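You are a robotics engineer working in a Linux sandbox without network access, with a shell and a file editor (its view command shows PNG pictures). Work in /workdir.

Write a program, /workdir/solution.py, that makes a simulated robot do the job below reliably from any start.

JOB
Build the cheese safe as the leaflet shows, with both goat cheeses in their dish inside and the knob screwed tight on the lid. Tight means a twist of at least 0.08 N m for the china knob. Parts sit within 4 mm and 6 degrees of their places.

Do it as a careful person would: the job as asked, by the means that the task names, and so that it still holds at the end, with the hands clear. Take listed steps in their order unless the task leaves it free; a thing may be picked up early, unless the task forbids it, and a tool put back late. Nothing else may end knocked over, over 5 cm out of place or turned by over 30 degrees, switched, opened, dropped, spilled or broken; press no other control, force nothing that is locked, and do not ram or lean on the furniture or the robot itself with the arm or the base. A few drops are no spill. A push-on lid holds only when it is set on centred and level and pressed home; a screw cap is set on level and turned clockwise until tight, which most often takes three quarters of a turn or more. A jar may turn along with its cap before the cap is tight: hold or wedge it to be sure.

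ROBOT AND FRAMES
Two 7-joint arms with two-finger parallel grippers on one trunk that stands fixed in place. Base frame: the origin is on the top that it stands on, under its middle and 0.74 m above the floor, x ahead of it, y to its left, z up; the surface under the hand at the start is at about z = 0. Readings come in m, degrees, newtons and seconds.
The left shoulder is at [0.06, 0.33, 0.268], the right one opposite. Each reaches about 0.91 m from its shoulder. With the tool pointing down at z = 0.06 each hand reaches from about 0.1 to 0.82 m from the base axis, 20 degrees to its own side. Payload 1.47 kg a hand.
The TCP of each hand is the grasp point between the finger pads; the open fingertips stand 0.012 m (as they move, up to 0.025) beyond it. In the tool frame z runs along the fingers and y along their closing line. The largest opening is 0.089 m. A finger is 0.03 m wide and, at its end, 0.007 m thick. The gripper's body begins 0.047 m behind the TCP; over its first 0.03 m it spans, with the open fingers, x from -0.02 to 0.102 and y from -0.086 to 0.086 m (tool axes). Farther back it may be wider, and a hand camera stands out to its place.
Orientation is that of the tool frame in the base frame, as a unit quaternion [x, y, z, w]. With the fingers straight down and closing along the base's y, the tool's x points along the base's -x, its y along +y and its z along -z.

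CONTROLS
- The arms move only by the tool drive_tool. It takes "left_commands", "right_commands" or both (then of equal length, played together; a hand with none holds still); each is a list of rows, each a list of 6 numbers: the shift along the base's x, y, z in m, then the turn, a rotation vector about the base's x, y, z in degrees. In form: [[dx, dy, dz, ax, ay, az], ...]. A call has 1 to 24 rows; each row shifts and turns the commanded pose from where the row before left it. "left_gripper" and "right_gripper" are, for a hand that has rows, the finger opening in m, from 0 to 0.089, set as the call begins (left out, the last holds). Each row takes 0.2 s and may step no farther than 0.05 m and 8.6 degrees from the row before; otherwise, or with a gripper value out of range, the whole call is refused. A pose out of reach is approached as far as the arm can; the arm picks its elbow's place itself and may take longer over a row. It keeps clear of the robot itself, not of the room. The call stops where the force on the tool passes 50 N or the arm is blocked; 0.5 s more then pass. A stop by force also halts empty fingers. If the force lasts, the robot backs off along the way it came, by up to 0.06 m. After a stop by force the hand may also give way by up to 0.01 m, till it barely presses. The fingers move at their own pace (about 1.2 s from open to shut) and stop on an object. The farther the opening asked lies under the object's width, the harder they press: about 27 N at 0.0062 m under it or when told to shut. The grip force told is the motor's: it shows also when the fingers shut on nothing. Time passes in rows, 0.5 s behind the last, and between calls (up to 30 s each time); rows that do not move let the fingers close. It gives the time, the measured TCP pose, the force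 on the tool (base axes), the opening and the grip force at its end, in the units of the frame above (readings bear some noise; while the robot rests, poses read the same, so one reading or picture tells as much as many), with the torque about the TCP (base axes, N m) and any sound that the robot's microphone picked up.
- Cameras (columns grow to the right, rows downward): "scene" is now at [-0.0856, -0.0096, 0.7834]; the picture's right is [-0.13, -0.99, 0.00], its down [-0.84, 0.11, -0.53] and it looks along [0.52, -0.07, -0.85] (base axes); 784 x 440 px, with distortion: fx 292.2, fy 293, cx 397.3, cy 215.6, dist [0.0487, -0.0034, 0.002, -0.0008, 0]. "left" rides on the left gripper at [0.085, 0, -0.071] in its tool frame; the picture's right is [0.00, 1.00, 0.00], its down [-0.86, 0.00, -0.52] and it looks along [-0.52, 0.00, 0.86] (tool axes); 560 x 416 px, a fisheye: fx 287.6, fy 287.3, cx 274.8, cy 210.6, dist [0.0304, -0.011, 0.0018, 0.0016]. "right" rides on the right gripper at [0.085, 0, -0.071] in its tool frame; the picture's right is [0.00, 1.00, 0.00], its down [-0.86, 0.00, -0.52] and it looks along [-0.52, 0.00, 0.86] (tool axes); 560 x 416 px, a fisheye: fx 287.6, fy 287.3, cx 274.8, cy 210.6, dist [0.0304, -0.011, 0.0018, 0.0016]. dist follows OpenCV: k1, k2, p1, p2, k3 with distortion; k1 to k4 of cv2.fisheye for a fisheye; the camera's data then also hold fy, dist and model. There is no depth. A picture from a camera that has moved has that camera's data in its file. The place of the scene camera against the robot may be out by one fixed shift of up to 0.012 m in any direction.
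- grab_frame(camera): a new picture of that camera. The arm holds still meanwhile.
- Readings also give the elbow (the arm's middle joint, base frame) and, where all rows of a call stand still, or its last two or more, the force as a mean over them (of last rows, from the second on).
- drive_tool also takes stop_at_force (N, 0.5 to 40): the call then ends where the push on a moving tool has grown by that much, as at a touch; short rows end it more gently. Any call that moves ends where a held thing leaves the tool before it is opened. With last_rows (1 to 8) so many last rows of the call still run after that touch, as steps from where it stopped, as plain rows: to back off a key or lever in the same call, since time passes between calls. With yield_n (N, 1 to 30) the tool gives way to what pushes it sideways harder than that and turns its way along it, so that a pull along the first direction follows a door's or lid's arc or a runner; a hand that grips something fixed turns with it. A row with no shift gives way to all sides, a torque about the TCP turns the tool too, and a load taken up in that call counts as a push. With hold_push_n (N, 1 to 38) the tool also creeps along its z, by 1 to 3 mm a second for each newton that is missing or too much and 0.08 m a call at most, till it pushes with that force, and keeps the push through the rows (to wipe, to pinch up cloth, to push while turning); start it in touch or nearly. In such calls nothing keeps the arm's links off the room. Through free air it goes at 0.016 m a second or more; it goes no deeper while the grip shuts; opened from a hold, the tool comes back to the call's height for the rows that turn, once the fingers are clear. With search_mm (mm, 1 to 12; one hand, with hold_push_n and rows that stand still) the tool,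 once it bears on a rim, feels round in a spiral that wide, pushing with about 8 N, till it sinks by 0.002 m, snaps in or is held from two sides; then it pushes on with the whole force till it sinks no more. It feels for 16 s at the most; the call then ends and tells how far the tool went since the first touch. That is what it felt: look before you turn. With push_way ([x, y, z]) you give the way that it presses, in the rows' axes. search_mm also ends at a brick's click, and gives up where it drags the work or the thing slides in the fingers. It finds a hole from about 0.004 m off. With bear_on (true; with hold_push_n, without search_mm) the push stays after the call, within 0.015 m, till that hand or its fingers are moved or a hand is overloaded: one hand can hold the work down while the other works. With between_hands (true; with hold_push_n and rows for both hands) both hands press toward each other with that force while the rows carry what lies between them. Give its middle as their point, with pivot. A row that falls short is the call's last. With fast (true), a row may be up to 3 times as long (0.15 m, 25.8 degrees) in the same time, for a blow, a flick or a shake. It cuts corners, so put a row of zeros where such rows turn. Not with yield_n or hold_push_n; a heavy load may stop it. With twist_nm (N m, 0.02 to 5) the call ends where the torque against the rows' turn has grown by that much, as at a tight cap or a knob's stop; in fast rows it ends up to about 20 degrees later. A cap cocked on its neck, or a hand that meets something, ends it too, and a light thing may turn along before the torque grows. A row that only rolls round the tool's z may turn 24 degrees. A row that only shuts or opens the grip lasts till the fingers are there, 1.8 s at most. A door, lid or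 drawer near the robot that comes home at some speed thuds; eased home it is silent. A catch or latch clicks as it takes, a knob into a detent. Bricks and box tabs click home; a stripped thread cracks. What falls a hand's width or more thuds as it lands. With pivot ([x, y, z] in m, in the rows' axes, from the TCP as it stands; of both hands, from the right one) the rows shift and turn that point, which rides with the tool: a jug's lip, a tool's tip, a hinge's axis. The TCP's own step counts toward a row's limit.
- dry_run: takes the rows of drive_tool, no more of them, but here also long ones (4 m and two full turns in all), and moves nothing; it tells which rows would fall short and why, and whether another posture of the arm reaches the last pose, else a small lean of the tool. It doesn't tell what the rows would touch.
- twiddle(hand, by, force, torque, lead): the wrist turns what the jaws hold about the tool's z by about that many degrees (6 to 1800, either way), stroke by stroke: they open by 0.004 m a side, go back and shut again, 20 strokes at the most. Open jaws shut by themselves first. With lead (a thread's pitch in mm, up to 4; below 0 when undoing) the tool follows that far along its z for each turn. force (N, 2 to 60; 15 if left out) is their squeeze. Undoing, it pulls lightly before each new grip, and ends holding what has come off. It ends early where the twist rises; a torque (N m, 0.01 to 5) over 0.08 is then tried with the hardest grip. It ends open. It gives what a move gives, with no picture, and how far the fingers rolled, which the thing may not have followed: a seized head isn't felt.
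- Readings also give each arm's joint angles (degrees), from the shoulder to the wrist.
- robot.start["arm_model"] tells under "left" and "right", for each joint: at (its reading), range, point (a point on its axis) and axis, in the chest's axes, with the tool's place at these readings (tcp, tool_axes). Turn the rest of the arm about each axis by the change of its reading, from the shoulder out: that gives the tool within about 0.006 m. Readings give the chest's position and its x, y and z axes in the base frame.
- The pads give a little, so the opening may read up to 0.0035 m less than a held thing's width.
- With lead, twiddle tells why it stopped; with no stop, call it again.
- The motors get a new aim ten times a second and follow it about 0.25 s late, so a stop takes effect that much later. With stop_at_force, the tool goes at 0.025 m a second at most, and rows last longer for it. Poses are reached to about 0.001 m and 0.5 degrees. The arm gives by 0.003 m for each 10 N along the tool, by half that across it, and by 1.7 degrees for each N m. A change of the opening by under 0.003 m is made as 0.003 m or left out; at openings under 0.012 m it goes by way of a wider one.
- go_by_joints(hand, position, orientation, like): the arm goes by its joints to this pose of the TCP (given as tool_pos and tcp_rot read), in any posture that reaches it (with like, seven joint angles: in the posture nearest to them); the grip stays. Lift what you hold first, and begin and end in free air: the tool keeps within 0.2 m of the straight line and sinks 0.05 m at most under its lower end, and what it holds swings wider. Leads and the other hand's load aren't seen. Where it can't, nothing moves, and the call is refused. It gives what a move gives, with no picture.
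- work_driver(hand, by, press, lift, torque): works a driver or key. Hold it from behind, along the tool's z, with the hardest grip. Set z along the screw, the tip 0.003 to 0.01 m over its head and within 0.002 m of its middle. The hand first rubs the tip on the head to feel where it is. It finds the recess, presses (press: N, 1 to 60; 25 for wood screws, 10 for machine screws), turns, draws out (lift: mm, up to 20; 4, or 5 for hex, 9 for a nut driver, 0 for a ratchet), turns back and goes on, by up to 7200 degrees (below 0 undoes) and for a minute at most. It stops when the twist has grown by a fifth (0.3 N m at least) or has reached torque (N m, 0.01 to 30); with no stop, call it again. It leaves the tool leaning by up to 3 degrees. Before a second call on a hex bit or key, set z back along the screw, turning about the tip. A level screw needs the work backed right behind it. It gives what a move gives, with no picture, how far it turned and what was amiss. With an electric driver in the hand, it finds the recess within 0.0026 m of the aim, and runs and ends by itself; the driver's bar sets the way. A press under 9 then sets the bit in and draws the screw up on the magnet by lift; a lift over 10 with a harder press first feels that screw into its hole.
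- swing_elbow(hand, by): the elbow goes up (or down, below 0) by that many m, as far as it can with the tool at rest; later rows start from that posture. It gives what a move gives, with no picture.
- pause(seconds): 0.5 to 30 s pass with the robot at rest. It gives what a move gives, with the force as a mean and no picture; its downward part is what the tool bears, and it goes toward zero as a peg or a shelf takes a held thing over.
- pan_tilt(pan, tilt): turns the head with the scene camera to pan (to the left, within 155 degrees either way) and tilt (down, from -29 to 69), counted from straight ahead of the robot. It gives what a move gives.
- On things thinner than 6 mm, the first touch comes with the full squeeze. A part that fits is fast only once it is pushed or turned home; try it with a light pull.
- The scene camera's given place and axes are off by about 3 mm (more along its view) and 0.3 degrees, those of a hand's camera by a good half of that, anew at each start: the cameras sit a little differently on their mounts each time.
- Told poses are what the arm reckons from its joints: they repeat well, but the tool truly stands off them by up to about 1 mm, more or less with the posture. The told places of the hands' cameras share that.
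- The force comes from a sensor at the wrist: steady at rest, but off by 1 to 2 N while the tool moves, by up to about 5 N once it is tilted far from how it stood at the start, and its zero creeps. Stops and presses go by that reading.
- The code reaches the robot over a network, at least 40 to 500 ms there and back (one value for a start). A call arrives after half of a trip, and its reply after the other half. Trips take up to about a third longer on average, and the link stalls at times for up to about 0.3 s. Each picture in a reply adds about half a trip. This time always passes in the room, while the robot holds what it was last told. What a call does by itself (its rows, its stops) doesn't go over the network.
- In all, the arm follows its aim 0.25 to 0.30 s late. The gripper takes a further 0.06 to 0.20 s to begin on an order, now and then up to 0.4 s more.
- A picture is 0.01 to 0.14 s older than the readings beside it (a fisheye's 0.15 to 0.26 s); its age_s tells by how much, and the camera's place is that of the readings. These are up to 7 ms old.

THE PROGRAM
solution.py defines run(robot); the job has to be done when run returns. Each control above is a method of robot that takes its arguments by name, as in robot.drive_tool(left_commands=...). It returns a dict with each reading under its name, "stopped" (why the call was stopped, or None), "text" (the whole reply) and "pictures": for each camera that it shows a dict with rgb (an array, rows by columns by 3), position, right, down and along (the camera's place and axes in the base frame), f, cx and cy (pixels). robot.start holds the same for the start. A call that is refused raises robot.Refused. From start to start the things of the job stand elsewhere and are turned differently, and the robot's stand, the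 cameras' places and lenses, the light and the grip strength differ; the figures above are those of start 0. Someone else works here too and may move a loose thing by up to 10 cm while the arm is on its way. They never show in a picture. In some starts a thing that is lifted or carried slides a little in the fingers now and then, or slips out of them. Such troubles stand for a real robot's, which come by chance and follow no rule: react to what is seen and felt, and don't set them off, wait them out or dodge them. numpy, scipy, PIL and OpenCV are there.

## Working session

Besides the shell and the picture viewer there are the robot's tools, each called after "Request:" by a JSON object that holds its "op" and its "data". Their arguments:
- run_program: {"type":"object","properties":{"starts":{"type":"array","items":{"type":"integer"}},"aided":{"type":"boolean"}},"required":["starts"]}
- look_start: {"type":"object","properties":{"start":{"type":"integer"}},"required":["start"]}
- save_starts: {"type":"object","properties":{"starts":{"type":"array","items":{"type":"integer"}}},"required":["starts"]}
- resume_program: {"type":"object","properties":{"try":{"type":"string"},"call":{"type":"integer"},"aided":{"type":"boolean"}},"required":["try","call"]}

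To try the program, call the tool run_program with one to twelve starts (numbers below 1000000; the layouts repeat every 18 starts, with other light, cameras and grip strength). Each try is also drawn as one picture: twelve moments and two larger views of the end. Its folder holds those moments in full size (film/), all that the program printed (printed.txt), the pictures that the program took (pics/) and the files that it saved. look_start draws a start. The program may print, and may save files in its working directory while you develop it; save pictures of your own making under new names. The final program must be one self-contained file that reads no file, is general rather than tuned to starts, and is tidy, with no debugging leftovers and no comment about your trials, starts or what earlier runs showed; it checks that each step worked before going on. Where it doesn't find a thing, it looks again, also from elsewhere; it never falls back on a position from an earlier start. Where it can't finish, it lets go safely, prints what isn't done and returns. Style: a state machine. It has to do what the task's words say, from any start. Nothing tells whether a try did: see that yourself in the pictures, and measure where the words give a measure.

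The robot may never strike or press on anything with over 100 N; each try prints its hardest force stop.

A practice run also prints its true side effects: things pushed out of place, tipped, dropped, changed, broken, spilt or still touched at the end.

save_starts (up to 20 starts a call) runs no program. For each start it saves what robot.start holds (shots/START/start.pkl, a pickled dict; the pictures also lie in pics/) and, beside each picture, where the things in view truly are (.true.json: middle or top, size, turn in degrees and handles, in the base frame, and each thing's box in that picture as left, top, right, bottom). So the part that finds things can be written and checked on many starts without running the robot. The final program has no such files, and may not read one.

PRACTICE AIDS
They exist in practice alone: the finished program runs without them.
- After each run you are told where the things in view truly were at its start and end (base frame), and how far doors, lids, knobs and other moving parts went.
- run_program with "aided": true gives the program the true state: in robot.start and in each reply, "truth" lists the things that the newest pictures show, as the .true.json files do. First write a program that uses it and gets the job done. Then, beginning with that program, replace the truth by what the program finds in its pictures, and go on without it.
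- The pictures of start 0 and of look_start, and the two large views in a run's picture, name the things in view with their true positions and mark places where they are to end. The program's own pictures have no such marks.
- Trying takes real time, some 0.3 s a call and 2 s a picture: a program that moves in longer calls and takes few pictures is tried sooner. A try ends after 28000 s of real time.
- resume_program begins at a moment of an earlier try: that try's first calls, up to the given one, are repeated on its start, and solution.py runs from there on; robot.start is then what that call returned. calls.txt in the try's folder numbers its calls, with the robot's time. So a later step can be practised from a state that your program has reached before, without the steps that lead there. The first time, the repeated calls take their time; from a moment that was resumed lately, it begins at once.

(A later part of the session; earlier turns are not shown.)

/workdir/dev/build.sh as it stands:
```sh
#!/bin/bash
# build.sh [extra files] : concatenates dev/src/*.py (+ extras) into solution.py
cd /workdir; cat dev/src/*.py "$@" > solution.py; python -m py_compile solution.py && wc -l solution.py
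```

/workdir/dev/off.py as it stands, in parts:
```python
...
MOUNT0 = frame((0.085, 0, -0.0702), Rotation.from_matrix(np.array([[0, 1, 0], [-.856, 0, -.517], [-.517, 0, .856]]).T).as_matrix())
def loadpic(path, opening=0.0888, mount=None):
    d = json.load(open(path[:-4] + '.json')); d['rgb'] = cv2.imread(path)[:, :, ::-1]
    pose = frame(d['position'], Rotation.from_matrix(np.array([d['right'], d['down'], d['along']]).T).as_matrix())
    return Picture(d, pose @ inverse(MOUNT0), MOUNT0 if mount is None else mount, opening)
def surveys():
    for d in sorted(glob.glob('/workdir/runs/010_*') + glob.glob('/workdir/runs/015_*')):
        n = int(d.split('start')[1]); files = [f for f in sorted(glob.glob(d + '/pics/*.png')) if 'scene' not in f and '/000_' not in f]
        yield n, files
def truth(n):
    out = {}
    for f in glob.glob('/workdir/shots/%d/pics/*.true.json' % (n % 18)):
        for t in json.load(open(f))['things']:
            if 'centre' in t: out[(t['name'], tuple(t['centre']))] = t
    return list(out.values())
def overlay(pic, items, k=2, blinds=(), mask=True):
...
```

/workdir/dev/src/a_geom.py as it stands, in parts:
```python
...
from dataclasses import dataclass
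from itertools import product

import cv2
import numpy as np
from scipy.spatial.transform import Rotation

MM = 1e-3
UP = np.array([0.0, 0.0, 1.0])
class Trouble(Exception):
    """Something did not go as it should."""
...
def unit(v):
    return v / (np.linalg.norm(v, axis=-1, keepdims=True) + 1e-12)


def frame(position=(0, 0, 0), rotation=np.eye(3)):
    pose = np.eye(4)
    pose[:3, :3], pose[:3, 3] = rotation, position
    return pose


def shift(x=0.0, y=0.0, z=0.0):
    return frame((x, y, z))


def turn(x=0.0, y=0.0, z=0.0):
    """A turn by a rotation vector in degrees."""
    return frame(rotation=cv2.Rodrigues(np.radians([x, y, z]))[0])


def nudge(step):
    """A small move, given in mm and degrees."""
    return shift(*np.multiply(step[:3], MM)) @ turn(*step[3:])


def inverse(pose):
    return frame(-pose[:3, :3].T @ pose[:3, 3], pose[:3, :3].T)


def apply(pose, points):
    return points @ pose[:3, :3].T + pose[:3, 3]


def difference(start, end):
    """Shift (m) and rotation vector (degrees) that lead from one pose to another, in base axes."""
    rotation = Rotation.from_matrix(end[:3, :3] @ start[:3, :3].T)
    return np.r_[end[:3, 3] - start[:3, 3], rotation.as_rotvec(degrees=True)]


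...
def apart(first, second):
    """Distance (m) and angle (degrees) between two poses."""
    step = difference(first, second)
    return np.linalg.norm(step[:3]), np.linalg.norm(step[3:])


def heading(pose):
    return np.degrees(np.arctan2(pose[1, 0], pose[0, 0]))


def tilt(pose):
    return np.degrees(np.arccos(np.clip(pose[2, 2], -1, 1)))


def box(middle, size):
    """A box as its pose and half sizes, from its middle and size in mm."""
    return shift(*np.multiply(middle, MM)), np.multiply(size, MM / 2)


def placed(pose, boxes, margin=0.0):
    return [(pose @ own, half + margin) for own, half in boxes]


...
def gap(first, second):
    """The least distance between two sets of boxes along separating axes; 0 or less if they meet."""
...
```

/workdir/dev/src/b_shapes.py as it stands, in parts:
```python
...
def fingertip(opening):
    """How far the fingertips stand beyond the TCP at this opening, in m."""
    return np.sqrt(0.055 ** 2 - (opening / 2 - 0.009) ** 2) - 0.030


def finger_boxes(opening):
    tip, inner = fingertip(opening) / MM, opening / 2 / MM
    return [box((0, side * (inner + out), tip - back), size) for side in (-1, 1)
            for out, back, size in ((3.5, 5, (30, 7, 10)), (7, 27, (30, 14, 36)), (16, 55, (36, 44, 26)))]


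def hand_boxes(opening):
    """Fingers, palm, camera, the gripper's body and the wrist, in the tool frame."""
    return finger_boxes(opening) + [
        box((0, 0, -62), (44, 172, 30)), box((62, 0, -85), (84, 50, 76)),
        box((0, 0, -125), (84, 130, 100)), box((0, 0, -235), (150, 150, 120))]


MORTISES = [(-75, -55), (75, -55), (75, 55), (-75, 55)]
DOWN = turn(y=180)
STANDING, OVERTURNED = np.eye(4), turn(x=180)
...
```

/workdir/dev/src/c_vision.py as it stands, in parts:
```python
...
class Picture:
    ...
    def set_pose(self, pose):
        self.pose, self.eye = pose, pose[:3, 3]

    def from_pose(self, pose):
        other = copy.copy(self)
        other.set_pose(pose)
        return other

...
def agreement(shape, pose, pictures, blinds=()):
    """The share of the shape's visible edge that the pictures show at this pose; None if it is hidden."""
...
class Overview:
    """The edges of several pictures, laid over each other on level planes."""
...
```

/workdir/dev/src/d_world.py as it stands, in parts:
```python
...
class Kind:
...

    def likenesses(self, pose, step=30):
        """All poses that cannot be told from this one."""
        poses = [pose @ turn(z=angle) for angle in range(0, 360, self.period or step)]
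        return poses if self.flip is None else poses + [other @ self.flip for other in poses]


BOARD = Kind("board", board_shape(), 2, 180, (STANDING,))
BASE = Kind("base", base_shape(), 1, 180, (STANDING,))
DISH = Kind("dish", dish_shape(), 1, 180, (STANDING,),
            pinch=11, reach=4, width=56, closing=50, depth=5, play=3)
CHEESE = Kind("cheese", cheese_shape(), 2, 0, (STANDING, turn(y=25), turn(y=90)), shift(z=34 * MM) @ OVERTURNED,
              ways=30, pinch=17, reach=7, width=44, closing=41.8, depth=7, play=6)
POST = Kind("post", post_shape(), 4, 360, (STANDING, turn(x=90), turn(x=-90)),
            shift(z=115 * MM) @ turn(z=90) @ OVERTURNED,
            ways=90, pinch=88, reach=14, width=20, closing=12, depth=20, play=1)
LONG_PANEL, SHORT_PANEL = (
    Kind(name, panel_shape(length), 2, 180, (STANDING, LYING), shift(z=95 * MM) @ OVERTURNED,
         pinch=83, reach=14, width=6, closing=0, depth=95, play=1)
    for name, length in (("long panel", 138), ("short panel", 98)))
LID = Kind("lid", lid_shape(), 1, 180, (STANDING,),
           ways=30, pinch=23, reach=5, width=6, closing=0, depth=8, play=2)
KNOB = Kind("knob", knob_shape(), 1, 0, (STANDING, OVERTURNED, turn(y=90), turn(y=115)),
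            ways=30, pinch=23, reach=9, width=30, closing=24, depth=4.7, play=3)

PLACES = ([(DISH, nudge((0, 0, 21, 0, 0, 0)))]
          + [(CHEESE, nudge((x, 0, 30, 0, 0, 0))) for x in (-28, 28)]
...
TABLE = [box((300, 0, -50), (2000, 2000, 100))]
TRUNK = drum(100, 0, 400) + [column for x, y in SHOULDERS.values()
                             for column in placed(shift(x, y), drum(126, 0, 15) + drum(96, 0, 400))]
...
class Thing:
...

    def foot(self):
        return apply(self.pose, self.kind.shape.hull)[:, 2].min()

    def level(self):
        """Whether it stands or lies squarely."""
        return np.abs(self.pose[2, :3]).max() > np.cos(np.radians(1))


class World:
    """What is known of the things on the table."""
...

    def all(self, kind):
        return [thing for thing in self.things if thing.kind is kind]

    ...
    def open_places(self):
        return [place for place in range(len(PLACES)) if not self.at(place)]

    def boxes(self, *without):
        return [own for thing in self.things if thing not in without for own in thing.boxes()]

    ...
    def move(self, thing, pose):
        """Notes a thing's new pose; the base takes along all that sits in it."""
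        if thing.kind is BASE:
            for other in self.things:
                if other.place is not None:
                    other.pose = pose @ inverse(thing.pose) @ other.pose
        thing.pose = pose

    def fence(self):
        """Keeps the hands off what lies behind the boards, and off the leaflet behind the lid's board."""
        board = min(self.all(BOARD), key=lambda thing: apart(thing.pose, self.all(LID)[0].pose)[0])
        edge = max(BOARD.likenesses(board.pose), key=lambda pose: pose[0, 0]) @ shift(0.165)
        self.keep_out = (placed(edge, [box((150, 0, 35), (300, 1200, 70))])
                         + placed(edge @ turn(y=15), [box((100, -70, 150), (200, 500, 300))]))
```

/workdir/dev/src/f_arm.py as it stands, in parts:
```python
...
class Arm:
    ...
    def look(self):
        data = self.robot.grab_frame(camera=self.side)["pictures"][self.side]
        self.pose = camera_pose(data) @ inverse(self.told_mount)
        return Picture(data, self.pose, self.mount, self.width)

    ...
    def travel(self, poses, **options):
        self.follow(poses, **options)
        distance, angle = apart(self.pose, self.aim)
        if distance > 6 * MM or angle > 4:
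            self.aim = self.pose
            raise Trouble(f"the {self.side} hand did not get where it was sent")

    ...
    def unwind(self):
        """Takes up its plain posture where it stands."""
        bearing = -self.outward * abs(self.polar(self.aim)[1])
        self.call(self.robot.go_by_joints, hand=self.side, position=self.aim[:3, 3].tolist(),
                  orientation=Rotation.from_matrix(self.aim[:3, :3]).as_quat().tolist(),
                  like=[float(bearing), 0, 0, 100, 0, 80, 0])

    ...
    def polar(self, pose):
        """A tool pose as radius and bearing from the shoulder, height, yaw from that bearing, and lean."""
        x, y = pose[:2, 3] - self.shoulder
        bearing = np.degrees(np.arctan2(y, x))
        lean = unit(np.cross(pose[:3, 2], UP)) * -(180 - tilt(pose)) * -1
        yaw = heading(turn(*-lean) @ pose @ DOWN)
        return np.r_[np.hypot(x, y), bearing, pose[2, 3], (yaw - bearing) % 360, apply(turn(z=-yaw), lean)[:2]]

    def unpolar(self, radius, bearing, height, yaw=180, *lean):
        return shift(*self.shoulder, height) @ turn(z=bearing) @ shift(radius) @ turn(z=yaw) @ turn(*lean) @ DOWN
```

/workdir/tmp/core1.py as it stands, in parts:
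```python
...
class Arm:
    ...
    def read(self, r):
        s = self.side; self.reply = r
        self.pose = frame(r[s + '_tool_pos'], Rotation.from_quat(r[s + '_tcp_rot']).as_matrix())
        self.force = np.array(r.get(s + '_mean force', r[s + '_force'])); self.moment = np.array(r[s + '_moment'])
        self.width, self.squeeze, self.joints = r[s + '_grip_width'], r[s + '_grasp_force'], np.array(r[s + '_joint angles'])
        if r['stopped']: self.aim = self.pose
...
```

```bash
cd /workdir && python - <<'E'
p='/workdir/dev/src/f_arm.py'; s=open(p).read()
s=s.replace("lean = unit(np.cross(pose[:3, 2], UP)) * -(180 - tilt(pose)) * -1","lean = unit(np.cross(pose[:3, 2], UP)) * (180 - tilt(pose))")
s=s.replace('''        bearing = -self.outward * abs(self.polar(self.aim)[1])
''','''        bearing = -self.outward * self.polar(self.aim)[1]
''')
open(p,'w').write(s)
p='/workdir/dev/src/d_world.py'; s=open(p).read()
s=s.replace("pinch=88, reach=14","pinch=88, reach=12").replace("turn(y=90), turn(y=115)),\n            ways=30, pinch=23, reach=9","turn(y=75), turn(y=105)),\n            ways=30, pinch=22, reach=8")
s=s.replace('''    def likenesses(self, pose, step=30):
        """All poses that cannot be told from this one."""
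        poses = [pose @ turn(z=angle) for angle in range(0, 360, self.period or step)]
        return poses if self.flip is None else poses + [other @ self.flip for other in poses]
''','''    def turns(self, pose):
        return [pose @ turn(z=angle) for angle in range(0, 360, self.period or 30)]

    def flips(self, pose):
        return [pose] if self.flip is None else [pose, pose @ self.flip]

    def likeness(self, pose, other):
        """Of the poses that cannot be told from this one, the one that is turned most like the other."""
        poses = [turned for flipped in self.flips(pose) for turned in self.turns(flipped)]
        if not self.period:
            poses = [flipped @ turn(z=heading(inverse(flipped) @ other)) for flipped in self.flips(pose)]
        return min(poses, key=lambda candidate: apart(candidate, other)[1])
''')
s=s.replace("max(BOARD.likenesses(board.pose), key=lambda pose: pose[0, 0])","BOARD.likeness(board.pose, STANDING)")
s=s.replace('''PLACES = ([''','''KINDS = (BOARD, BASE, LID, DISH, LONG_PANEL, SHORT_PANEL, POST, CHEESE, KNOB)
CARRIERS = {CHEESE: DISH, KNOB: LID}
THREAD = 7.3 * MM           # how high the knob sits on the stud before it is screwed down

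# The places in the base's frame, in the leaflet's order.
PLACES = ([''')
s=s.replace('''    def boxes(self, *without):''','''    def carrier(self, kind):
        """The thing that has the places for this kind."""
        return self.all(CARRIERS.get(kind, BASE))[0]

    def pose_of(self, place):
        kind, pose = PLACES[place]
        carrier = self.carrier(kind)
        if carrier.place is not None:
            return carrier.pose @ inverse(PLACES[carrier.place][1]) @ pose
        return self.all(BASE)[0].pose @ pose

    def assign(self, thing):
        """Notes in which place a thing sits, if in any."""
        thing.place = None
        for place in self.open_places():
            if PLACES[place][0] is thing.kind:
                goal = self.pose_of(place)
                pose = thing.kind.likeness(thing.pose, goal)
                miss = difference(goal, pose)
                if thing.kind is KNOB:
                    miss[2] -= np.clip(miss[2], 0, THREAD)
                if np.linalg.norm(miss[:3]) < 4 * MM and np.linalg.norm(miss[3:]) < 6:
                    thing.pose, thing.place = pose, place

    def boxes(self, *without):''')
s=s.replace('''    def foot(self):
        return apply(self.pose, self.kind.shape.hull)[:, 2].min()

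    def level(self):
        """Whether it stands or lies squarely."""
        return np.abs(self.pose[2, :3]).max() > np.cos(np.radians(1))
''','''    def middle(self):
        own = self.kind.shape.hull
        return apply(self.pose, (own.min(0) + own.max(0)) / 2)

    def heights(self):
        return apply(self.pose, self.kind.shape.hull)[:, 2]
''')
open(p,'w').write(s)
E
cat > dev/src/e_search.py <<'E'
# ---------------------------------------------------------------- finding things

SEEN = 0.4                  # the least agreement at which a thing counts as seen
USUAL_LEVELS = {BOARD: (0,), BASE: (0,), LID: (0.022,)}
LEVELS = (0.010, 0, 0.026, 0.038, 0.129)


def measure(world, thing, pictures, doubt=(4, 4, 1.5), lean=0, blinds=(), reaches=(5, 3, 2, 1.5)):
    """Fits a thing to the pictures; lean is the doubt about its lean. Gives its pose and agreement."""
    shape, blinds = thing.kind.shape, world.blinds(thing) + list(blinds)
    spin = 3 if thing.kind.period else lean
    pose = fit(shape, thing.pose, pictures, (*doubt, lean, lean, spin), blinds, frame(thing.middle()), reaches)[0]
    return pose, agreement(shape, pose, pictures, blinds)


def attitudes(thing):
    """Other ways in which a thing at this spot may stand, lie or lean, each with the doubt about its lean."""
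    kind = thing.kind
    if kind.period:
        return [] if kind in (BOARD, BASE) else [(thing.pose, 12)]
    found = []
    for rest in kind.rests:
        upright = abs(rest[2, 2]) > 0.999
        for bearing in range(0, 360, 360 if upright else 60):
            pose = turn(z=bearing) @ rest
            found.append((frame(thing.middle() - Thing(kind, pose).middle()) @ pose, 0 if upright else 12))
    return found


def settle(world, thing, pictures):
    """Gives a thing the attitude that best explains the pictures, and tells its agreement."""
    best, others = (0, 0, thing.pose), world.boxes(thing) + TABLE
    for pose, lean in [(thing.pose, 0)] + attitudes(thing):
        trial = Thing(thing.kind, pose)
        for _ in range(2 if lean else 1):
            trial.pose, score = measure(world.without(thing), trial, pictures, (4, 4, 4 if lean else 1.5), lean)
        contact = gap(trial.boxes(), others)
        if score and contact > -5 * MM and (thing.kind.period or contact < 4 * MM):
            best = max(best, (score - 0.1 * (lean > 0), score, trial.pose), key=lambda entry: entry[0])
    thing.pose = best[2]
    if not thing.kind.period and 1 < tilt(thing.pose) < 179:
        axis = thing.pose[:3, 2]
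        thing.pose = frame(thing.pose[:3, 3]) @ turn(z=np.degrees(np.arctan2(axis[1], axis[0]))) @ turn(y=tilt(thing.pose))
    return best[1]


def seek(world, kind, overview, rests, levels):
    """Adds to the world the missing things of a kind that the pictures show resting like this."""
    pictures, guesses = overview.pictures, []
    for rest, level in product(rests, levels):
        rest = shift(z=level - Thing(kind, rest).heights().min()) @ rest
        for _, pose in overview.guesses(kind.shape, rest, kind.period, 3 * kind.count + 4):
            thing = Thing(kind, pose)
            if gap(thing.boxes(), world.boxes()) > -12 * MM:
                thing.pose, score = measure(world, thing, pictures)
                guesses.append((score or 0, thing))
    shortlist = []
    for _, thing in sorted(guesses, key=lambda entry: -entry[0]):
        if all(apart(thing.pose, other.pose)[0] > 4 * MM for other in shortlist):
            shortlist.append(thing)
    scores = [(settle(world, thing, pictures), thing) for thing in shortlist[:2 * kind.count + 3]]
    for score, thing in sorted(scores, key=lambda entry: -entry[0]):
        if score >= SEEN and len(world.all(kind)) < kind.count and gap(thing.boxes(), world.boxes()) > -5 * MM:
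            thing.score = score
            world.things.append(thing)


def take_stock(world, pictures, kinds=KINDS):
    """Checks the known things against the pictures, and seeks those that have gone or are unknown."""
    overview = Overview(pictures)
    for kind in kinds:
        for thing in world.all(kind):
            pose, score = measure(world, thing, pictures)
            if score is not None and score >= SEEN:
                world.move(thing, pose)
            elif score is not None:
                world.things.remove(thing)
        usual = USUAL_LEVELS.get(kind, LEVELS[:2])
        for rests, levels in ((kind.rests[:1], usual), (kind.rests, LEVELS)):
            if len(world.all(kind)) < kind.count:
                seek(world, kind, overview, rests if kind.period else rests[:1], levels)


def calibrate(arm, world, pictures):
    """Works out where the camera truly sits on the hand, from several views of the level base."""
    base = world.all(BASE)[0]
    for reaches in ((8, 5, 3, 2), (2, 1.5)):
        views = [picture.from_pose(picture.tool @ arm.mount) for picture in pictures]
        level = shift(*base.pose[:2, 3]) @ turn(z=heading(base.pose))
        base.pose, change = fit(BASE.shape, level, views, (5, 5, 0, 0, 0, 2), world.blinds(base),
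                                reaches=reaches, mount_doubt=(2, 2, 2, 0.3, 0.3, 0.3))
        arm.mount = arm.mount @ nudge(change)
    for picture in pictures:
        picture.set_pose(picture.tool @ arm.mount)


E
python - <<'E'
p='/workdir/dev/src/d_world.py'; s=open(p).read()
s=s.replace('''    def all(self, kind):''','''    def without(self, thing):
        other = copy.copy(self)
        other.things = [known for known in self.things if known is not thing]
        return other

    def all(self, kind):''')
open(p,'w').write(s)
E
cat > dev/src/g_plan.py <<'E'
# ---------------------------------------------------------------- planning

CLEARANCE = 30 * MM
HOLDERS = [box((300, 0, 0), (2000, 2000, 50))]      # holders and clips stand about this high


@dataclass
class Job:
    """The move of one thing."""
    arm: Arm
    thing: Thing
    grip: np.ndarray        # the tool's pose in the thing's frame
    goal: np.ndarray
    place: int              # None where the thing is only set down

    def boxes(self):
        """The hand with its load, in the tool's frame."""
        return hand_boxes(self.thing.kind.opening * MM) + placed(inverse(self.grip), self.thing.kind.shape.boxes)


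def cleared(pose, boxes, obstacles):
    """The pose, raised till the boxes that ride on it are well clear of the obstacles."""
    while (lack := CLEARANCE - gap(placed(pose, boxes), obstacles)) > 0 and pose[2, 3] < 0.45:
        pose = shift(z=np.clip(lack, 5 * MM, CLEARANCE)) @ pose
    return pose


def route(arm, start, end, boxes, obstacles):
    """Poses that lead up from the start, out from the trunk and round the shoulder, to over the end."""
    keys = [arm.polar(pose) for pose in (start, start, end, end)]
    for key, pose in ((keys[1], start), (keys[2], end)):
        key[:2] = arm.polar(shift(max(pose[0, 3], 0.29), pose[1, 3]) @ DOWN)[:2]
    line = [keys[0]]
    for first, second in zip(keys, keys[1:]):
        radius, bearing, _, yaw, *lean = second - first
        length = np.hypot(radius, np.radians(bearing) * max(first[0], second[0]))
        count = np.ceil(max(length / 0.04, (abs(bearing + yaw) + np.linalg.norm(lean)) / 13) - 1e-3)
        line += list(np.linspace(first, second, int(count) + 1)[1:])
    line = np.array(line)
    heights = [cleared(arm.unpolar(*point), boxes, obstacles + HOLDERS)[2, 3] for point in line]
    heights = maximum_filter1d(heights, 3)
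    line[:, 2] = np.minimum(np.maximum.accumulate(heights), np.maximum.accumulate(heights[::-1])[::-1])
    return [arm.unpolar(*point) for point in line]


def grips(kind):
    """The tool's poses on a thing, in its frame, each with a penalty for a poorer hold."""
    holds = ((0, 0, kind.reach), (1, 7, 4), (1, -7, 4), (3, 0, 0))
    for way, pitch, (penalty, aside, reach) in product(range(0, 360, kind.ways), range(-150, 151, 15), holds):
        yield penalty, (shift(z=kind.pinch * MM) @ turn(z=way) @ DOWN @ turn(y=pitch)
                        @ shift(aside * MM, 0, reach * MM - fingertip(kind.width * MM)))


def strain(arm, tool):
    """How awkward a tool pose is for an arm; infinite if it is plainly out of reach."""
    lean = 180 - tilt(tool)
    wrist = np.linalg.norm(tool[:2, 3] - 0.27 * tool[:2, 2] - arm.shoulder)
    if lean > 62 or not 0.19 < wrist < 0.73:
        return np.inf
    yaw = abs(arm.polar(tool)[3] - 180)
    return np.inf if yaw > 165 else lean / 12 + (yaw / 130) ** 2 + 2 * wrist + 30 * max(0.24 - wrist, 0)


def has_room(world, thing, pose, grip):
    """Whether the hand, open or shut, is free at this grip on a thing in this pose."""
    kind, tool, others = thing.kind, pose @ grip, world.boxes(thing) + TABLE + TRUNK + world.keep_out
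    fingers = finger_boxes(kind.opening * MM) + finger_boxes(kind.width * MM)
    return (gap(placed(tool, fingers), others) > 1.4 * MM
            and gap(placed(tool, HAND_BODY), others + placed(pose, kind.shape.boxes)) > 6 * MM)


def jobs(world, arms, things, goals):
    """The ways of taking one of the things to one of the goals, the easiest first."""
    kind, options = things[0].kind, []
    for arm, thing, (penalty, grip) in product(arms, things, grips(kind)):
        axial = grip[2, 2] < -0.999 and penalty == 0
        for pose in kind.flips(thing.pose):
            first = penalty + strain(arm, pose @ grip)
            for place, goal in goals if first < np.inf else ():
                if axial or kind is not KNOB or place is None:
                    options.append((first + strain(arm, goal @ grip), pose, Job(arm, thing, grip, goal, place)))
    known = {}
    for cost, pose, job in sorted(options, key=lambda option: option[0]):
        if cost == np.inf:
            return
        for end in (pose, job.goal):
            key = landmark(end @ job.grip)
            if key not in known:
                known[key] = has_room(world, job.thing, end, job.grip)
            if not known[key]:
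                break
        else:
            yield pose, job


def landmark(pose):
    """A key that is the same for poses that are all but the same."""
    return tuple(np.round(np.r_[pose[:3, 3] / (2 * MM), pose[:3, :3].ravel() * 20]).astype(int))


def free_spots(world, thing, arms):
    """For each arm the roomiest spots on the table near the thing, where it can be gripped anew."""
    others, spots = world.boxes(thing) + TRUNK + world.keep_out, []
    for x, y in product(np.arange(0.14, 0.5, 0.03), np.arange(-0.55, 0.43, 0.03)):
        room = gap([box((x / MM, y / MM, 20), (30, 30, 40))], others)
        if room > 20 * MM:
            spots.append((0.05 * apart(shift(x, y), thing.pose)[0] - min(room, 0.07), x, y))
    chosen = set()
    for arm in arms:
        near = [(x, y) for _, x, y in sorted(spots) if 0.27 < np.linalg.norm((x, y) - arm.shoulder) < 0.65]
        chosen.update(near[:1] + [spot for spot in near if np.linalg.norm(np.subtract(spot, near[0])) > 0.1][:1])
    return sorted(chosen)


E
python - <<'E'
p='/workdir/dev/src/b_shapes.py'; s=open(p).read()
a=s.index('def hand_boxes'); b=s.index('MORTISES = ')
s=s[:a]+'''def hand_boxes(opening):
    return finger_boxes(opening) + HAND_BODY


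# Palm, camera, the gripper's body and the wrist, in the tool's frame.
HAND_BODY = [box((0, 0, -62), (44, 172, 30)), box((62, 0, -85), (84, 50, 76)),
             box((0, 0, -125), (84, 130, 100)), box((0, 0, -235), (100, 100, 120))]
'''+s[b:]
open(p,'w').write(s)
p='/workdir/dev/src/a_geom.py'; s=open(p).read()
s=s.replace("from itertools import product\n","from enum import Enum, auto\nfrom itertools import islice, product\n").replace("from scipy.spatial","from scipy.ndimage import maximum_filter1d\nfrom scipy.spatial")
open(p,'w').write(s)
E
cat > tmp/t.py <<'E'
exec(open('dev/off.py').read())
NAMES={'goat cheese':CHEESE,'china knob':KNOB,'cheese safe base':BASE,'cheese safe lid':LID,'blue stoneware dish':DISH,'grooved post':POST,'long gauze panel':LONG_PANEL,'short gauze panel':SHORT_PANEL}
class A: mount=MOUNT0
for n,files in list(surveys())[int(sys.argv[1])::2]:
    pics=[loadpic(f) for f in files]; t0=time.time(); w=World()
    take_stock(w,pics,(BASE,))
    for ps in (pics[:3],pics[3:]):
        calibrate(A(),w,ps)
    take_stock(w,pics); T=truth(n); out=[]
    for k in KINDS:
        s=k.name[:5]+':'
        if len(w.all(k))<k.count: s+=' MISSING'
        for th in w.all(k):
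            ts=[t for t in T if NAMES.get(t['name']) is k]
            s+=' %d'%(th.score*100)
            if ts:
                t=min(ts,key=lambda t:np.linalg.norm(th.middle()-t['centre'])); e=np.linalg.norm(th.middle()-t['centre'])*1000
                dy=(heading(th.pose)-t['yaw']+k.period/2)%k.period-k.period/2 if k.period else 0
                if e>5: s+='(e%d)'%e
                if abs(dy)>3: s+='(y%d)'%dy
                if t['tilt'] or tilt(th.pose)>1: s+='(t%d/%d)'%(tilt(th.pose),t['tilt'])
        out.append(s)
    print(n%18,' '.join(out),'%.0fs'%(time.time()-t0),flush=True)
E
export OMP_NUM_THREADS=1 OPENBLAS_NUM_THREADS=1; (python tmp/t.py 0 > tmp/o0.txt 2>&1 &  python tmp/t.py 1 > tmp/o1.txt 2>&1; wait); cat tmp/o0.txt tmp/o1.txt
```

```text
1 board: 58 56 base: 57 lid: 70 dish: 65 long : 55 45 short: 59 50 post: 57 57 53 44 chees: 89 88(t17/18) knob: 80 22s
3 board: 57 55 base: 59(e5) lid: 62 dish: 55(e7) long : 57 55(e629)(t89/0) short: 50(e5) 43(e5) post: 58(t4/0) 55 53(e5) 49 chees: 53(e7)(t4/0) 48 knob: 40(e6) 29s
5 board: 60 42 base: 42 lid: 51(e14) dish: 51 long : 58 52 short: 51(e147)(t4/0) 48 post: 51 49 49 49 chees: 64(t26/26) 54 knob: 56(e5) 23s
7 board: 52 51 base: 54 lid: 56 dish: 49 long : 54(e6)(t2/0) 49(e645)(t89/0) short: 41(e6) 46(e67)(t89/0) post: 48(e5) 43(y7) 40 41(e516)(y-178)(t90/0) chees: 64 49(e7) knob: 52(e5)(t49/0) 49s
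9 board: 59 47 base: 64 lid: 64 dish: 53 long : 56 55 short: 53 52 post: 64 62 59 57 chees: 66 57(e5)(t102/0) knob: 71 24s
Traceback (most recent call last):
  File "/workdir/tmp/t.py", line 8, in <module>
    calibrate(A(),w,ps)
    ~~~~~~~~~^^^^^^^^^^
  File "/workdir/dev/src/e_search.py", line 86, in calibrate
    base = world.all(BASE)[0]
           ~~~~~~~~~~~~~~~^^^
IndexError: list index out of range
2 board: 57 47 base: 55 lid: 66 dish: 69(t1/0) long : 66 49 short: 61 56(e142) post: 54 53 53 49 chees: 86 80 knob: 77 21s
4 board: 63 48 base: 48 lid: 58 dish: 55 long : 67 63(t1/0) short: 63 58 post: 65(e5) 59 58 52 chees: 70 69 knob: 79 24s
6 board: 61 48 base: 53 lid: 82 dish: 75 long : 64 55 short: 72 59 post: 58 56 56 54 chees: 87 87 knob: 59(e578)(t70/0) 22s
8 board: 72 64 base: 69 lid: 71 dish: 59 long : 69 56 short: 59 58 post: 61 58 57 55 chees: 86(t24/26) 72 knob: 71 21s
10 board: 71 64 base: 59 lid: 74 dish: 63 long : 61 52 short: 53 51 post: 57 53 52 50 chees: 76 73 knob: 64(t180/180) 23s
12 board: 53 44 base: MISSING lid: 52 dish: 51 long : 58(e7)(t1/0) 48(e7) short: 48(e7) 47(e6) post: 55(e6) 55(e5) 50(e5)(y3) 49(e6) chees: 76(t76/102) 58(t24/30) knob: 51 29s
14 board: 57 41 base: 49 lid: 49 dish: 47 long : 58 48 short: 53 48 post: 52(t2/0) 46 41 40 chees: 59 59(t1/0) knob: 64 23s
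Traceback (most recent call last):
  File "/workdir/tmp/t.py", line 8, in <module>
    calibrate(A(),w,ps)
    ~~~~~~~~~^^^^^^^^^^
  File "/workdir/dev/src/e_search.py", line 86, in calibrate
    base = world.all(BASE)[0]
           ~~~~~~~~~~~~~~~^^^
IndexError: list index out of range
```

```bash
cd /workdir && cat > dev/src/h_machine.py <<'E'
# ---------------------------------------------------------------- the state machine

class State(Enum):
    SURVEY = auto()         # look over the table and find all things
    CHOOSE = auto()         # pick the next part, the hand and the grip
    APPROACH = auto()       # bring the open fingers round the part
    GRASP = auto()          # shut them and lift it
    CARRY = auto()          # take it over its goal
    ALIGN = auto()          # see how part and goal lie to each other
    INSERT = auto()         # feel it into its place
    SCREW = auto()          # turn the knob tight
    RELEASE = auto()        # let go and see that it sits right
    RECOVER = auto()        # after trouble: get the hand free
    FINISH = auto()         # hands clear, and report


# Where each hand's camera surveys the table from: x, y and the tool's yaw. The second set is for looking again.
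VIEWPOINTS = ({"right": ((0.32, -0.46, 170), (0.33, -0.28, 180), (0.33, -0.08, 190)),
               "left": ((0.33, 0.36, 180), (0.33, 0.17, 180), (0.28, -0.05, 165))},
              {"right": ((0.38, -0.40, 140), (0.40, -0.20, 215), (0.26, -0.02, 235)),
               "left": ((0.38, 0.30, 215), (0.40, 0.08, 140), (0.26, -0.16, 130))})


def search_offset(kind, count):
    """Where to try next, beside the aim: a spiral, or for a panel to and fro across its grooves."""
    if kind in (LONG_PANEL, SHORT_PANEL):
        return shift(y=(0, 0.6, -0.6, 1.2, -1.2, 1.8, -1.8)[count % 7] * MM)
    angle, radius = 2.4 * count, 0.45 * kind.play * np.sqrt(count % 16) * MM
    return shift(radius * np.cos(angle), radius * np.sin(angle))


class Builder:
    MOST_TROUBLES, MOST_JOBS, MOST_TRIES = 12, 40, 28

    def __init__(self, robot):
        self.arms = [Arm(robot, side) for side in ("right", "left")]
        self.world, self.job, self.origin = World(), None, None
        self.calibrated = self.holding = self.tight = False
        self.troubles = self.jobs_begun = self.tries = 0

    def run(self):
        state = State.SURVEY
        while state is not None:
            try:
                state = getattr(self, state.name.lower())()
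            except Trouble as trouble:
                print(f"{state.name}: {trouble}")
                self.troubles += 1
                state = State.RECOVER if state is not State.FINISH else None

    # -- states

    def survey(self):
        pictures = []
        for viewpoints in VIEWPOINTS:
            for arm in self.arms:
                own = [self.view(arm, shift(x, y, 0.44) @ turn(z=yaw) @ DOWN @ turn(y=25) @ shift(-0.085, 0, 0.071))
                       for x, y, yaw in viewpoints[arm.side]]
                pictures += own
                if not self.calibrated:
                    self.calibrate(arm, own)
            self.calibrated = True
            take_stock(self.world, pictures)
            if all(len(self.world.all(kind)) == kind.count for kind in KINDS):
                break
        return State.FINISH

    def calibrate(self, arm, pictures):
        take_stock(self.world, pictures, (BASE,))
        if not self.world.all(BASE):
            raise Trouble("the base is not in sight")
        radius, bearing = arm.polar(self.world.all(BASE)[0].pose @ DOWN)[:2]
        close = [self.view(arm, arm.unpolar(radius, bearing, 0.2, yaw)) for yaw in (180, 290, 70)]
        calibrate(arm, self.world, pictures + close)

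    def finish(self):
        for arm in self.arms:
            self.park(arm)

    def recover(self):
        return State.FINISH

    # -- moves that several states use

    def obstacles(self, *without):
        return self.world.boxes(*without) + self.world.keep_out

    def use(self, arm):
        """Gets the other arm out of this one's way."""
        for other in self.arms:
            if other is not arm:
                self.park(other)

    def go(self, arm, end, opening):
        """Takes the empty hand over all obstacles to a pose in free air."""
        path = route(arm, arm.aim, end, hand_boxes(max(arm.width, opening * MM)), self.obstacles())
        arm.travel(path + [end], opening=opening)

    def park(self, arm):
        if not arm.parked:
            if arm.aim[2, 3] > 0.25:
                arm.travel([shift(z=max(0.34 - arm.aim[2, 3], 0)) @ arm.aim], rest=0)
            self.go(arm, arm.unpolar(0.42, 68 * arm.outward, 0.35), 88)
            arm.unwind()
            arm.parked = True

    def view(self, arm, pose):
        self.use(arm)
        self.go(arm, pose, 88)
        return arm.look()


def run(robot):
    Builder(robot).run()
E
cat > tmp/dbg0.py <<'E'

def run(robot):
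    np.set_printoptions(suppress=True, linewidth=200, precision=2)
    global take_stock
    ts = take_stock
    take_stock = lambda w, p, k=None: ts(w, p, k) if k else None
    VIEWS = VIEWPOINTS
    b = Builder(robot); b.run()
    for a in b.arms:
        d = difference(a.told_mount, a.mount); print(a.side, d[:3] * 1000, d[3:], a.told_mount[:3, 3] * 1000)
E
dev/build.sh tmp/dbg0.py
```

```text
1056 solution.py
```

Request:
{"op": "run_program", "data": {"starts": [3,12]}}

```text
start 3: the program ran to its end; ended at 184 s after 67 calls; force stops 0; side effects: none; picture: runs/017_start3/film.png
truly, at the start (base frame, m): cheese safe base middle [0.379, 0.034, 0.013], turned 35.0 degrees; grooved post middle [0.275, 0.44, 0.068], turned -90.0 degrees; grooved post middle [0.275, 0.38, 0.068], turned 0.0 degrees; grooved post middle [0.275, 0.32, 0.068], turned -90.0 degrees; grooved post middle [0.275, 0.26, 0.068], turned 0.0 degrees; long gauze panel middle [0.505, 0.405, 0.057], turned -90.0 degrees; long gauze panel middle [0.405, 0.405, 0.057], turned -90.0 degrees; short gauze panel middle [0.455, 0.275, 0.057], turned -90.0 degrees; short gauze panel middle [0.35, 0.275, 0.057], turned -90.0 degrees; blue stoneware dish middle [0.321, -0.147, 0.018], turned -14.0 degrees; goat cheese middle [0.302, -0.242, 0.027], turned 63.0 degrees; goat cheese middle [0.171, -0.267, 0.017], turned 36.0 degrees; cheese safe lid middle [0.47, -0.244, 0.036], turned -92.0 degrees; china knob middle [0.171, -0.083, 0.016], turned -132.0 degrees; lid board middle [0.392, -0.242, 0.011], turned -92.0 degrees; small red t-shirt middle [0.661, 0.079, 0.032], its own corners (two of the hem, then the upper outer ends) [[0.576, 0.065, 0.002], [0.653, 0.083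, 0.001], [0.709, -0.019, 0.001], [0.604, 0.153, 0.001]], the middle of its top edge [0.751, 0.052, 0.002], 21% lying open
truly, at the end (base frame, m): cheese safe base middle [0.379, 0.034, 0.013], turned 35.0 degrees; grooved post middle [0.275, 0.38, 0.068], turned 0.0 degrees; grooved post middle [0.275, 0.32, 0.068], turned -90.0 degrees; grooved post middle [0.275, 0.26, 0.068], turned 0.0 degrees; long gauze panel middle [0.505, 0.405, 0.057], turned -90.0 degrees; long gauze panel middle [0.405, 0.405, 0.057], turned -90.0 degrees; short gauze panel middle [0.455, 0.275, 0.057], turned -90.0 degrees; short gauze panel middle [0.35, 0.275, 0.057], turned -90.0 degrees; blue stoneware dish middle [0.321, -0.147, 0.018], turned -14.0 degrees; goat cheese middle [0.302, -0.242, 0.027], turned 63.0 degrees; goat cheese middle [0.171, -0.267, 0.017], turned 36.0 degrees; cheese safe lid middle [0.47, -0.244, 0.036], turned -92.0 degrees; china knob middle [0.171, -0.083, 0.016], turned -132.0 degrees
right [-0.96 -1.12 -0.03] [-0.04 -0.05 -0.26] [ 84.5  -0.5 -70.3]
left [-2.54  0.68 -0.47] [ 0.06  0.17 -0.09] [ 85.54   0.1  -69.93]

start 12: the program ran to its end; ended at 178 s after 68 calls; force stops 0; side effects: none; picture: runs/017_start12/film.png
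truly, at the start (base frame, m): cheese safe base middle [0.318, -0.018, 0.013], turned -162.0 degrees; grooved post middle [0.227, 0.331, 0.068], turned -88.0 degrees; grooved post middle [0.23, 0.271, 0.068], turned 2.0 degrees; grooved post middle [0.232, 0.211, 0.068], turned -88.0 degrees; grooved post middle [0.235, 0.151, 0.068], turned 2.0 degrees; long gauze panel middle [0.458, 0.306, 0.057], turned -88.0 degrees; long gauze panel middle [0.359, 0.302, 0.057], turned -88.0 degrees; short gauze panel middle [0.414, 0.174, 0.057], turned -88.0 degrees; short gauze panel middle [0.309, 0.17, 0.057], turned -88.0 degrees; blue stoneware dish middle [0.255, -0.297, 0.018], turned -10.0 degrees; goat cheese middle [0.301, -0.468, 0.022], turned 6.0 degrees; goat cheese middle [0.175, -0.413, 0.024], turned 111.0 degrees; cheese safe lid middle [0.417, -0.3, 0.036], turned -89.0 degrees; china knob middle [0.072, -0.22, 0.016], turned 53.0 degrees; panel board middle [0.346, 0.246, 0.015], turned -88.0 degrees; lid board middle [0.339, -0.301, 0.011], turned -89.0 degrees
truly, at the end (base frame, m): cheese safe base middle [0.318, -0.018, 0.013], turned -162.0 degrees; grooved post middle [0.227, 0.331, 0.068], turned -88.0 degrees; grooved post middle [0.23, 0.271, 0.068], turned 2.0 degrees; grooved post middle [0.232, 0.211, 0.068], turned -88.0 degrees; grooved post middle [0.235, 0.151, 0.068], turned 2.0 degrees; long gauze panel middle [0.458, 0.306, 0.057], turned -88.0 degrees; long gauze panel middle [0.359, 0.302, 0.057], turned -88.0 degrees; short gauze panel middle [0.414, 0.174, 0.057], turned -88.0 degrees; short gauze panel middle [0.309, 0.17, 0.057], turned -88.0 degrees; blue stoneware dish middle [0.255, -0.297, 0.018], turned -10.0 degrees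; goat cheese middle [0.301, -0.468, 0.022], turned 6.0 degrees; goat cheese middle [0.175, -0.413, 0.024], turned 111.0 degrees; cheese safe lid middle [0.417, -0.3, 0.036], turned -89.0 degrees; china knob middle [0.072, -0.22, 0.016], turned 53.0 degrees
right [ 0.35 -0.23 -1.31] [-0.09 -0.04 -0.02] [ 85.44  -0.9  -69.93]
left [ 0.83  1.89 -1.69] [-0.03  0.02 -0.01] [ 84.54   0.4  -69.63]
```

```bash
cd /workdir && cat >> dev/off.py <<'E'
NAMES={'goat cheese':CHEESE,'china knob':KNOB,'cheese safe base':BASE,'cheese safe lid':LID,'blue stoneware dish':DISH,'grooved post':POST,'long gauze panel':LONG_PANEL,'short gauze panel':SHORT_PANEL}
def report(w,n):
    T=truth(n); out=[]
    for k in KINDS:
        s=k.name[:5]+':'
        if len(w.all(k))<k.count: s+=' MISSING'
        for th in w.all(k):
            ts=[t for t in T if NAMES.get(t['name']) is k]
            s+=' %d'%(getattr(th,'score',0)*100)
            if ts:
                t=min(ts,key=lambda t:np.linalg.norm(th.middle()-t['centre'])); e=np.linalg.norm(th.middle()-t['centre'])*1000
                dy=(heading(th.pose)-t['yaw']+k.period/2)%k.period-k.period/2 if k.period else 0
                if e>2.5: s+='(e%d)'%e
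                if abs(dy)>3: s+='(y%d)'%dy
                if t['tilt'] or tilt(th.pose)>1: s+='(t%d/%d)'%(tilt(th.pose),t['tilt'])
        out.append(s)
    return ' '.join(out)
class FakeArm:
    mount=MOUNT0
def replay(d):
    """first survey of a run: returns world with the base, and the 6 calibrated survey pictures"""
    files=[f for f in sorted(glob.glob(d+'/pics/*.png')) if 'scene' not in f and '/000_' not in f][2:]
    pics=[loadpic(f) for f in files[:12]]; w=World(); arms={}
    for side,ps in (('right',pics[:6]),('left',pics[6:])):
        take_stock(w,ps[:3],(BASE,)); arms[side]=FakeArm(); calibrate(arms[side],w,ps)
    return w,pics[:3]+pics[6:9],pics,arms
E
cat > tmp/t.py <<'E'
exec(open('dev/off.py').read())
for d in sys.argv[1:]:
    n=int(d.split('start')[1]); t0=time.time()
    w,pics,allp,arms=replay(d)
    b=w.all(BASE)[0]; print([round(agreement(BASE.shape,b.pose,[p]) or 0,2) for p in allp], [int(np.median(p.rgb)) for p in pics])
    take_stock(w,pics); print(n%18,report(w,n),'%.0fs'%(time.time()-t0),flush=True)
    cv2.imwrite('tmp/m%d.png'%n,np.hstack([overlay(p,[(t.kind.shape,t.pose) for t in w.things],2,mask=False)[200:,150:1000] for p in (pics[1],pics[4])]))
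E
export OMP_NUM_THREADS=1 OPENBLAS_NUM_THREADS=1; python tmp/t.py runs/017_start3 & python tmp/t.py runs/017_start12; wait; python -c "
import cv2,numpy as np
cv2.imwrite('/workdir/tmp/a.png',np.vstack([cv2.imread('/workdir/tmp/m%d.png'%n) for n in (3,12)]))"
```

```text
[np.float64(0.73), np.float64(0.75), np.float64(0.62), np.float64(0.37), np.float64(0.5), np.float64(0.55), np.float64(0.85), np.float64(0.68), np.float64(0.77), np.float64(0.75), np.float64(0.76), np.float64(0.67)] [113, 84, 78, 76, 80, 88]
3 board: 76 62 base: 78 lid: 67 dish: 69 long : 69 58 short: 63 57 post: 62 61 61 58 chees: 74 70 knob: 74 22s
[np.float64(0.6), np.float64(0.58), np.float64(0.49), np.float64(0.28), np.float64(0.24), np.float64(0.2), np.float64(0.85), np.float64(0.81), np.float64(0.62), np.float64(0.67), np.float64(0.66), np.float64(0.67)] [106, 106, 100, 89, 91, 97]
12 board: 72 61 base: 74 lid: 72 dish: 70 long : 65(e3) 59 short: 70 62 post: 61 58 57 56 chees: 88(t28/30) 81(t101/102) knob: 77 24s
```

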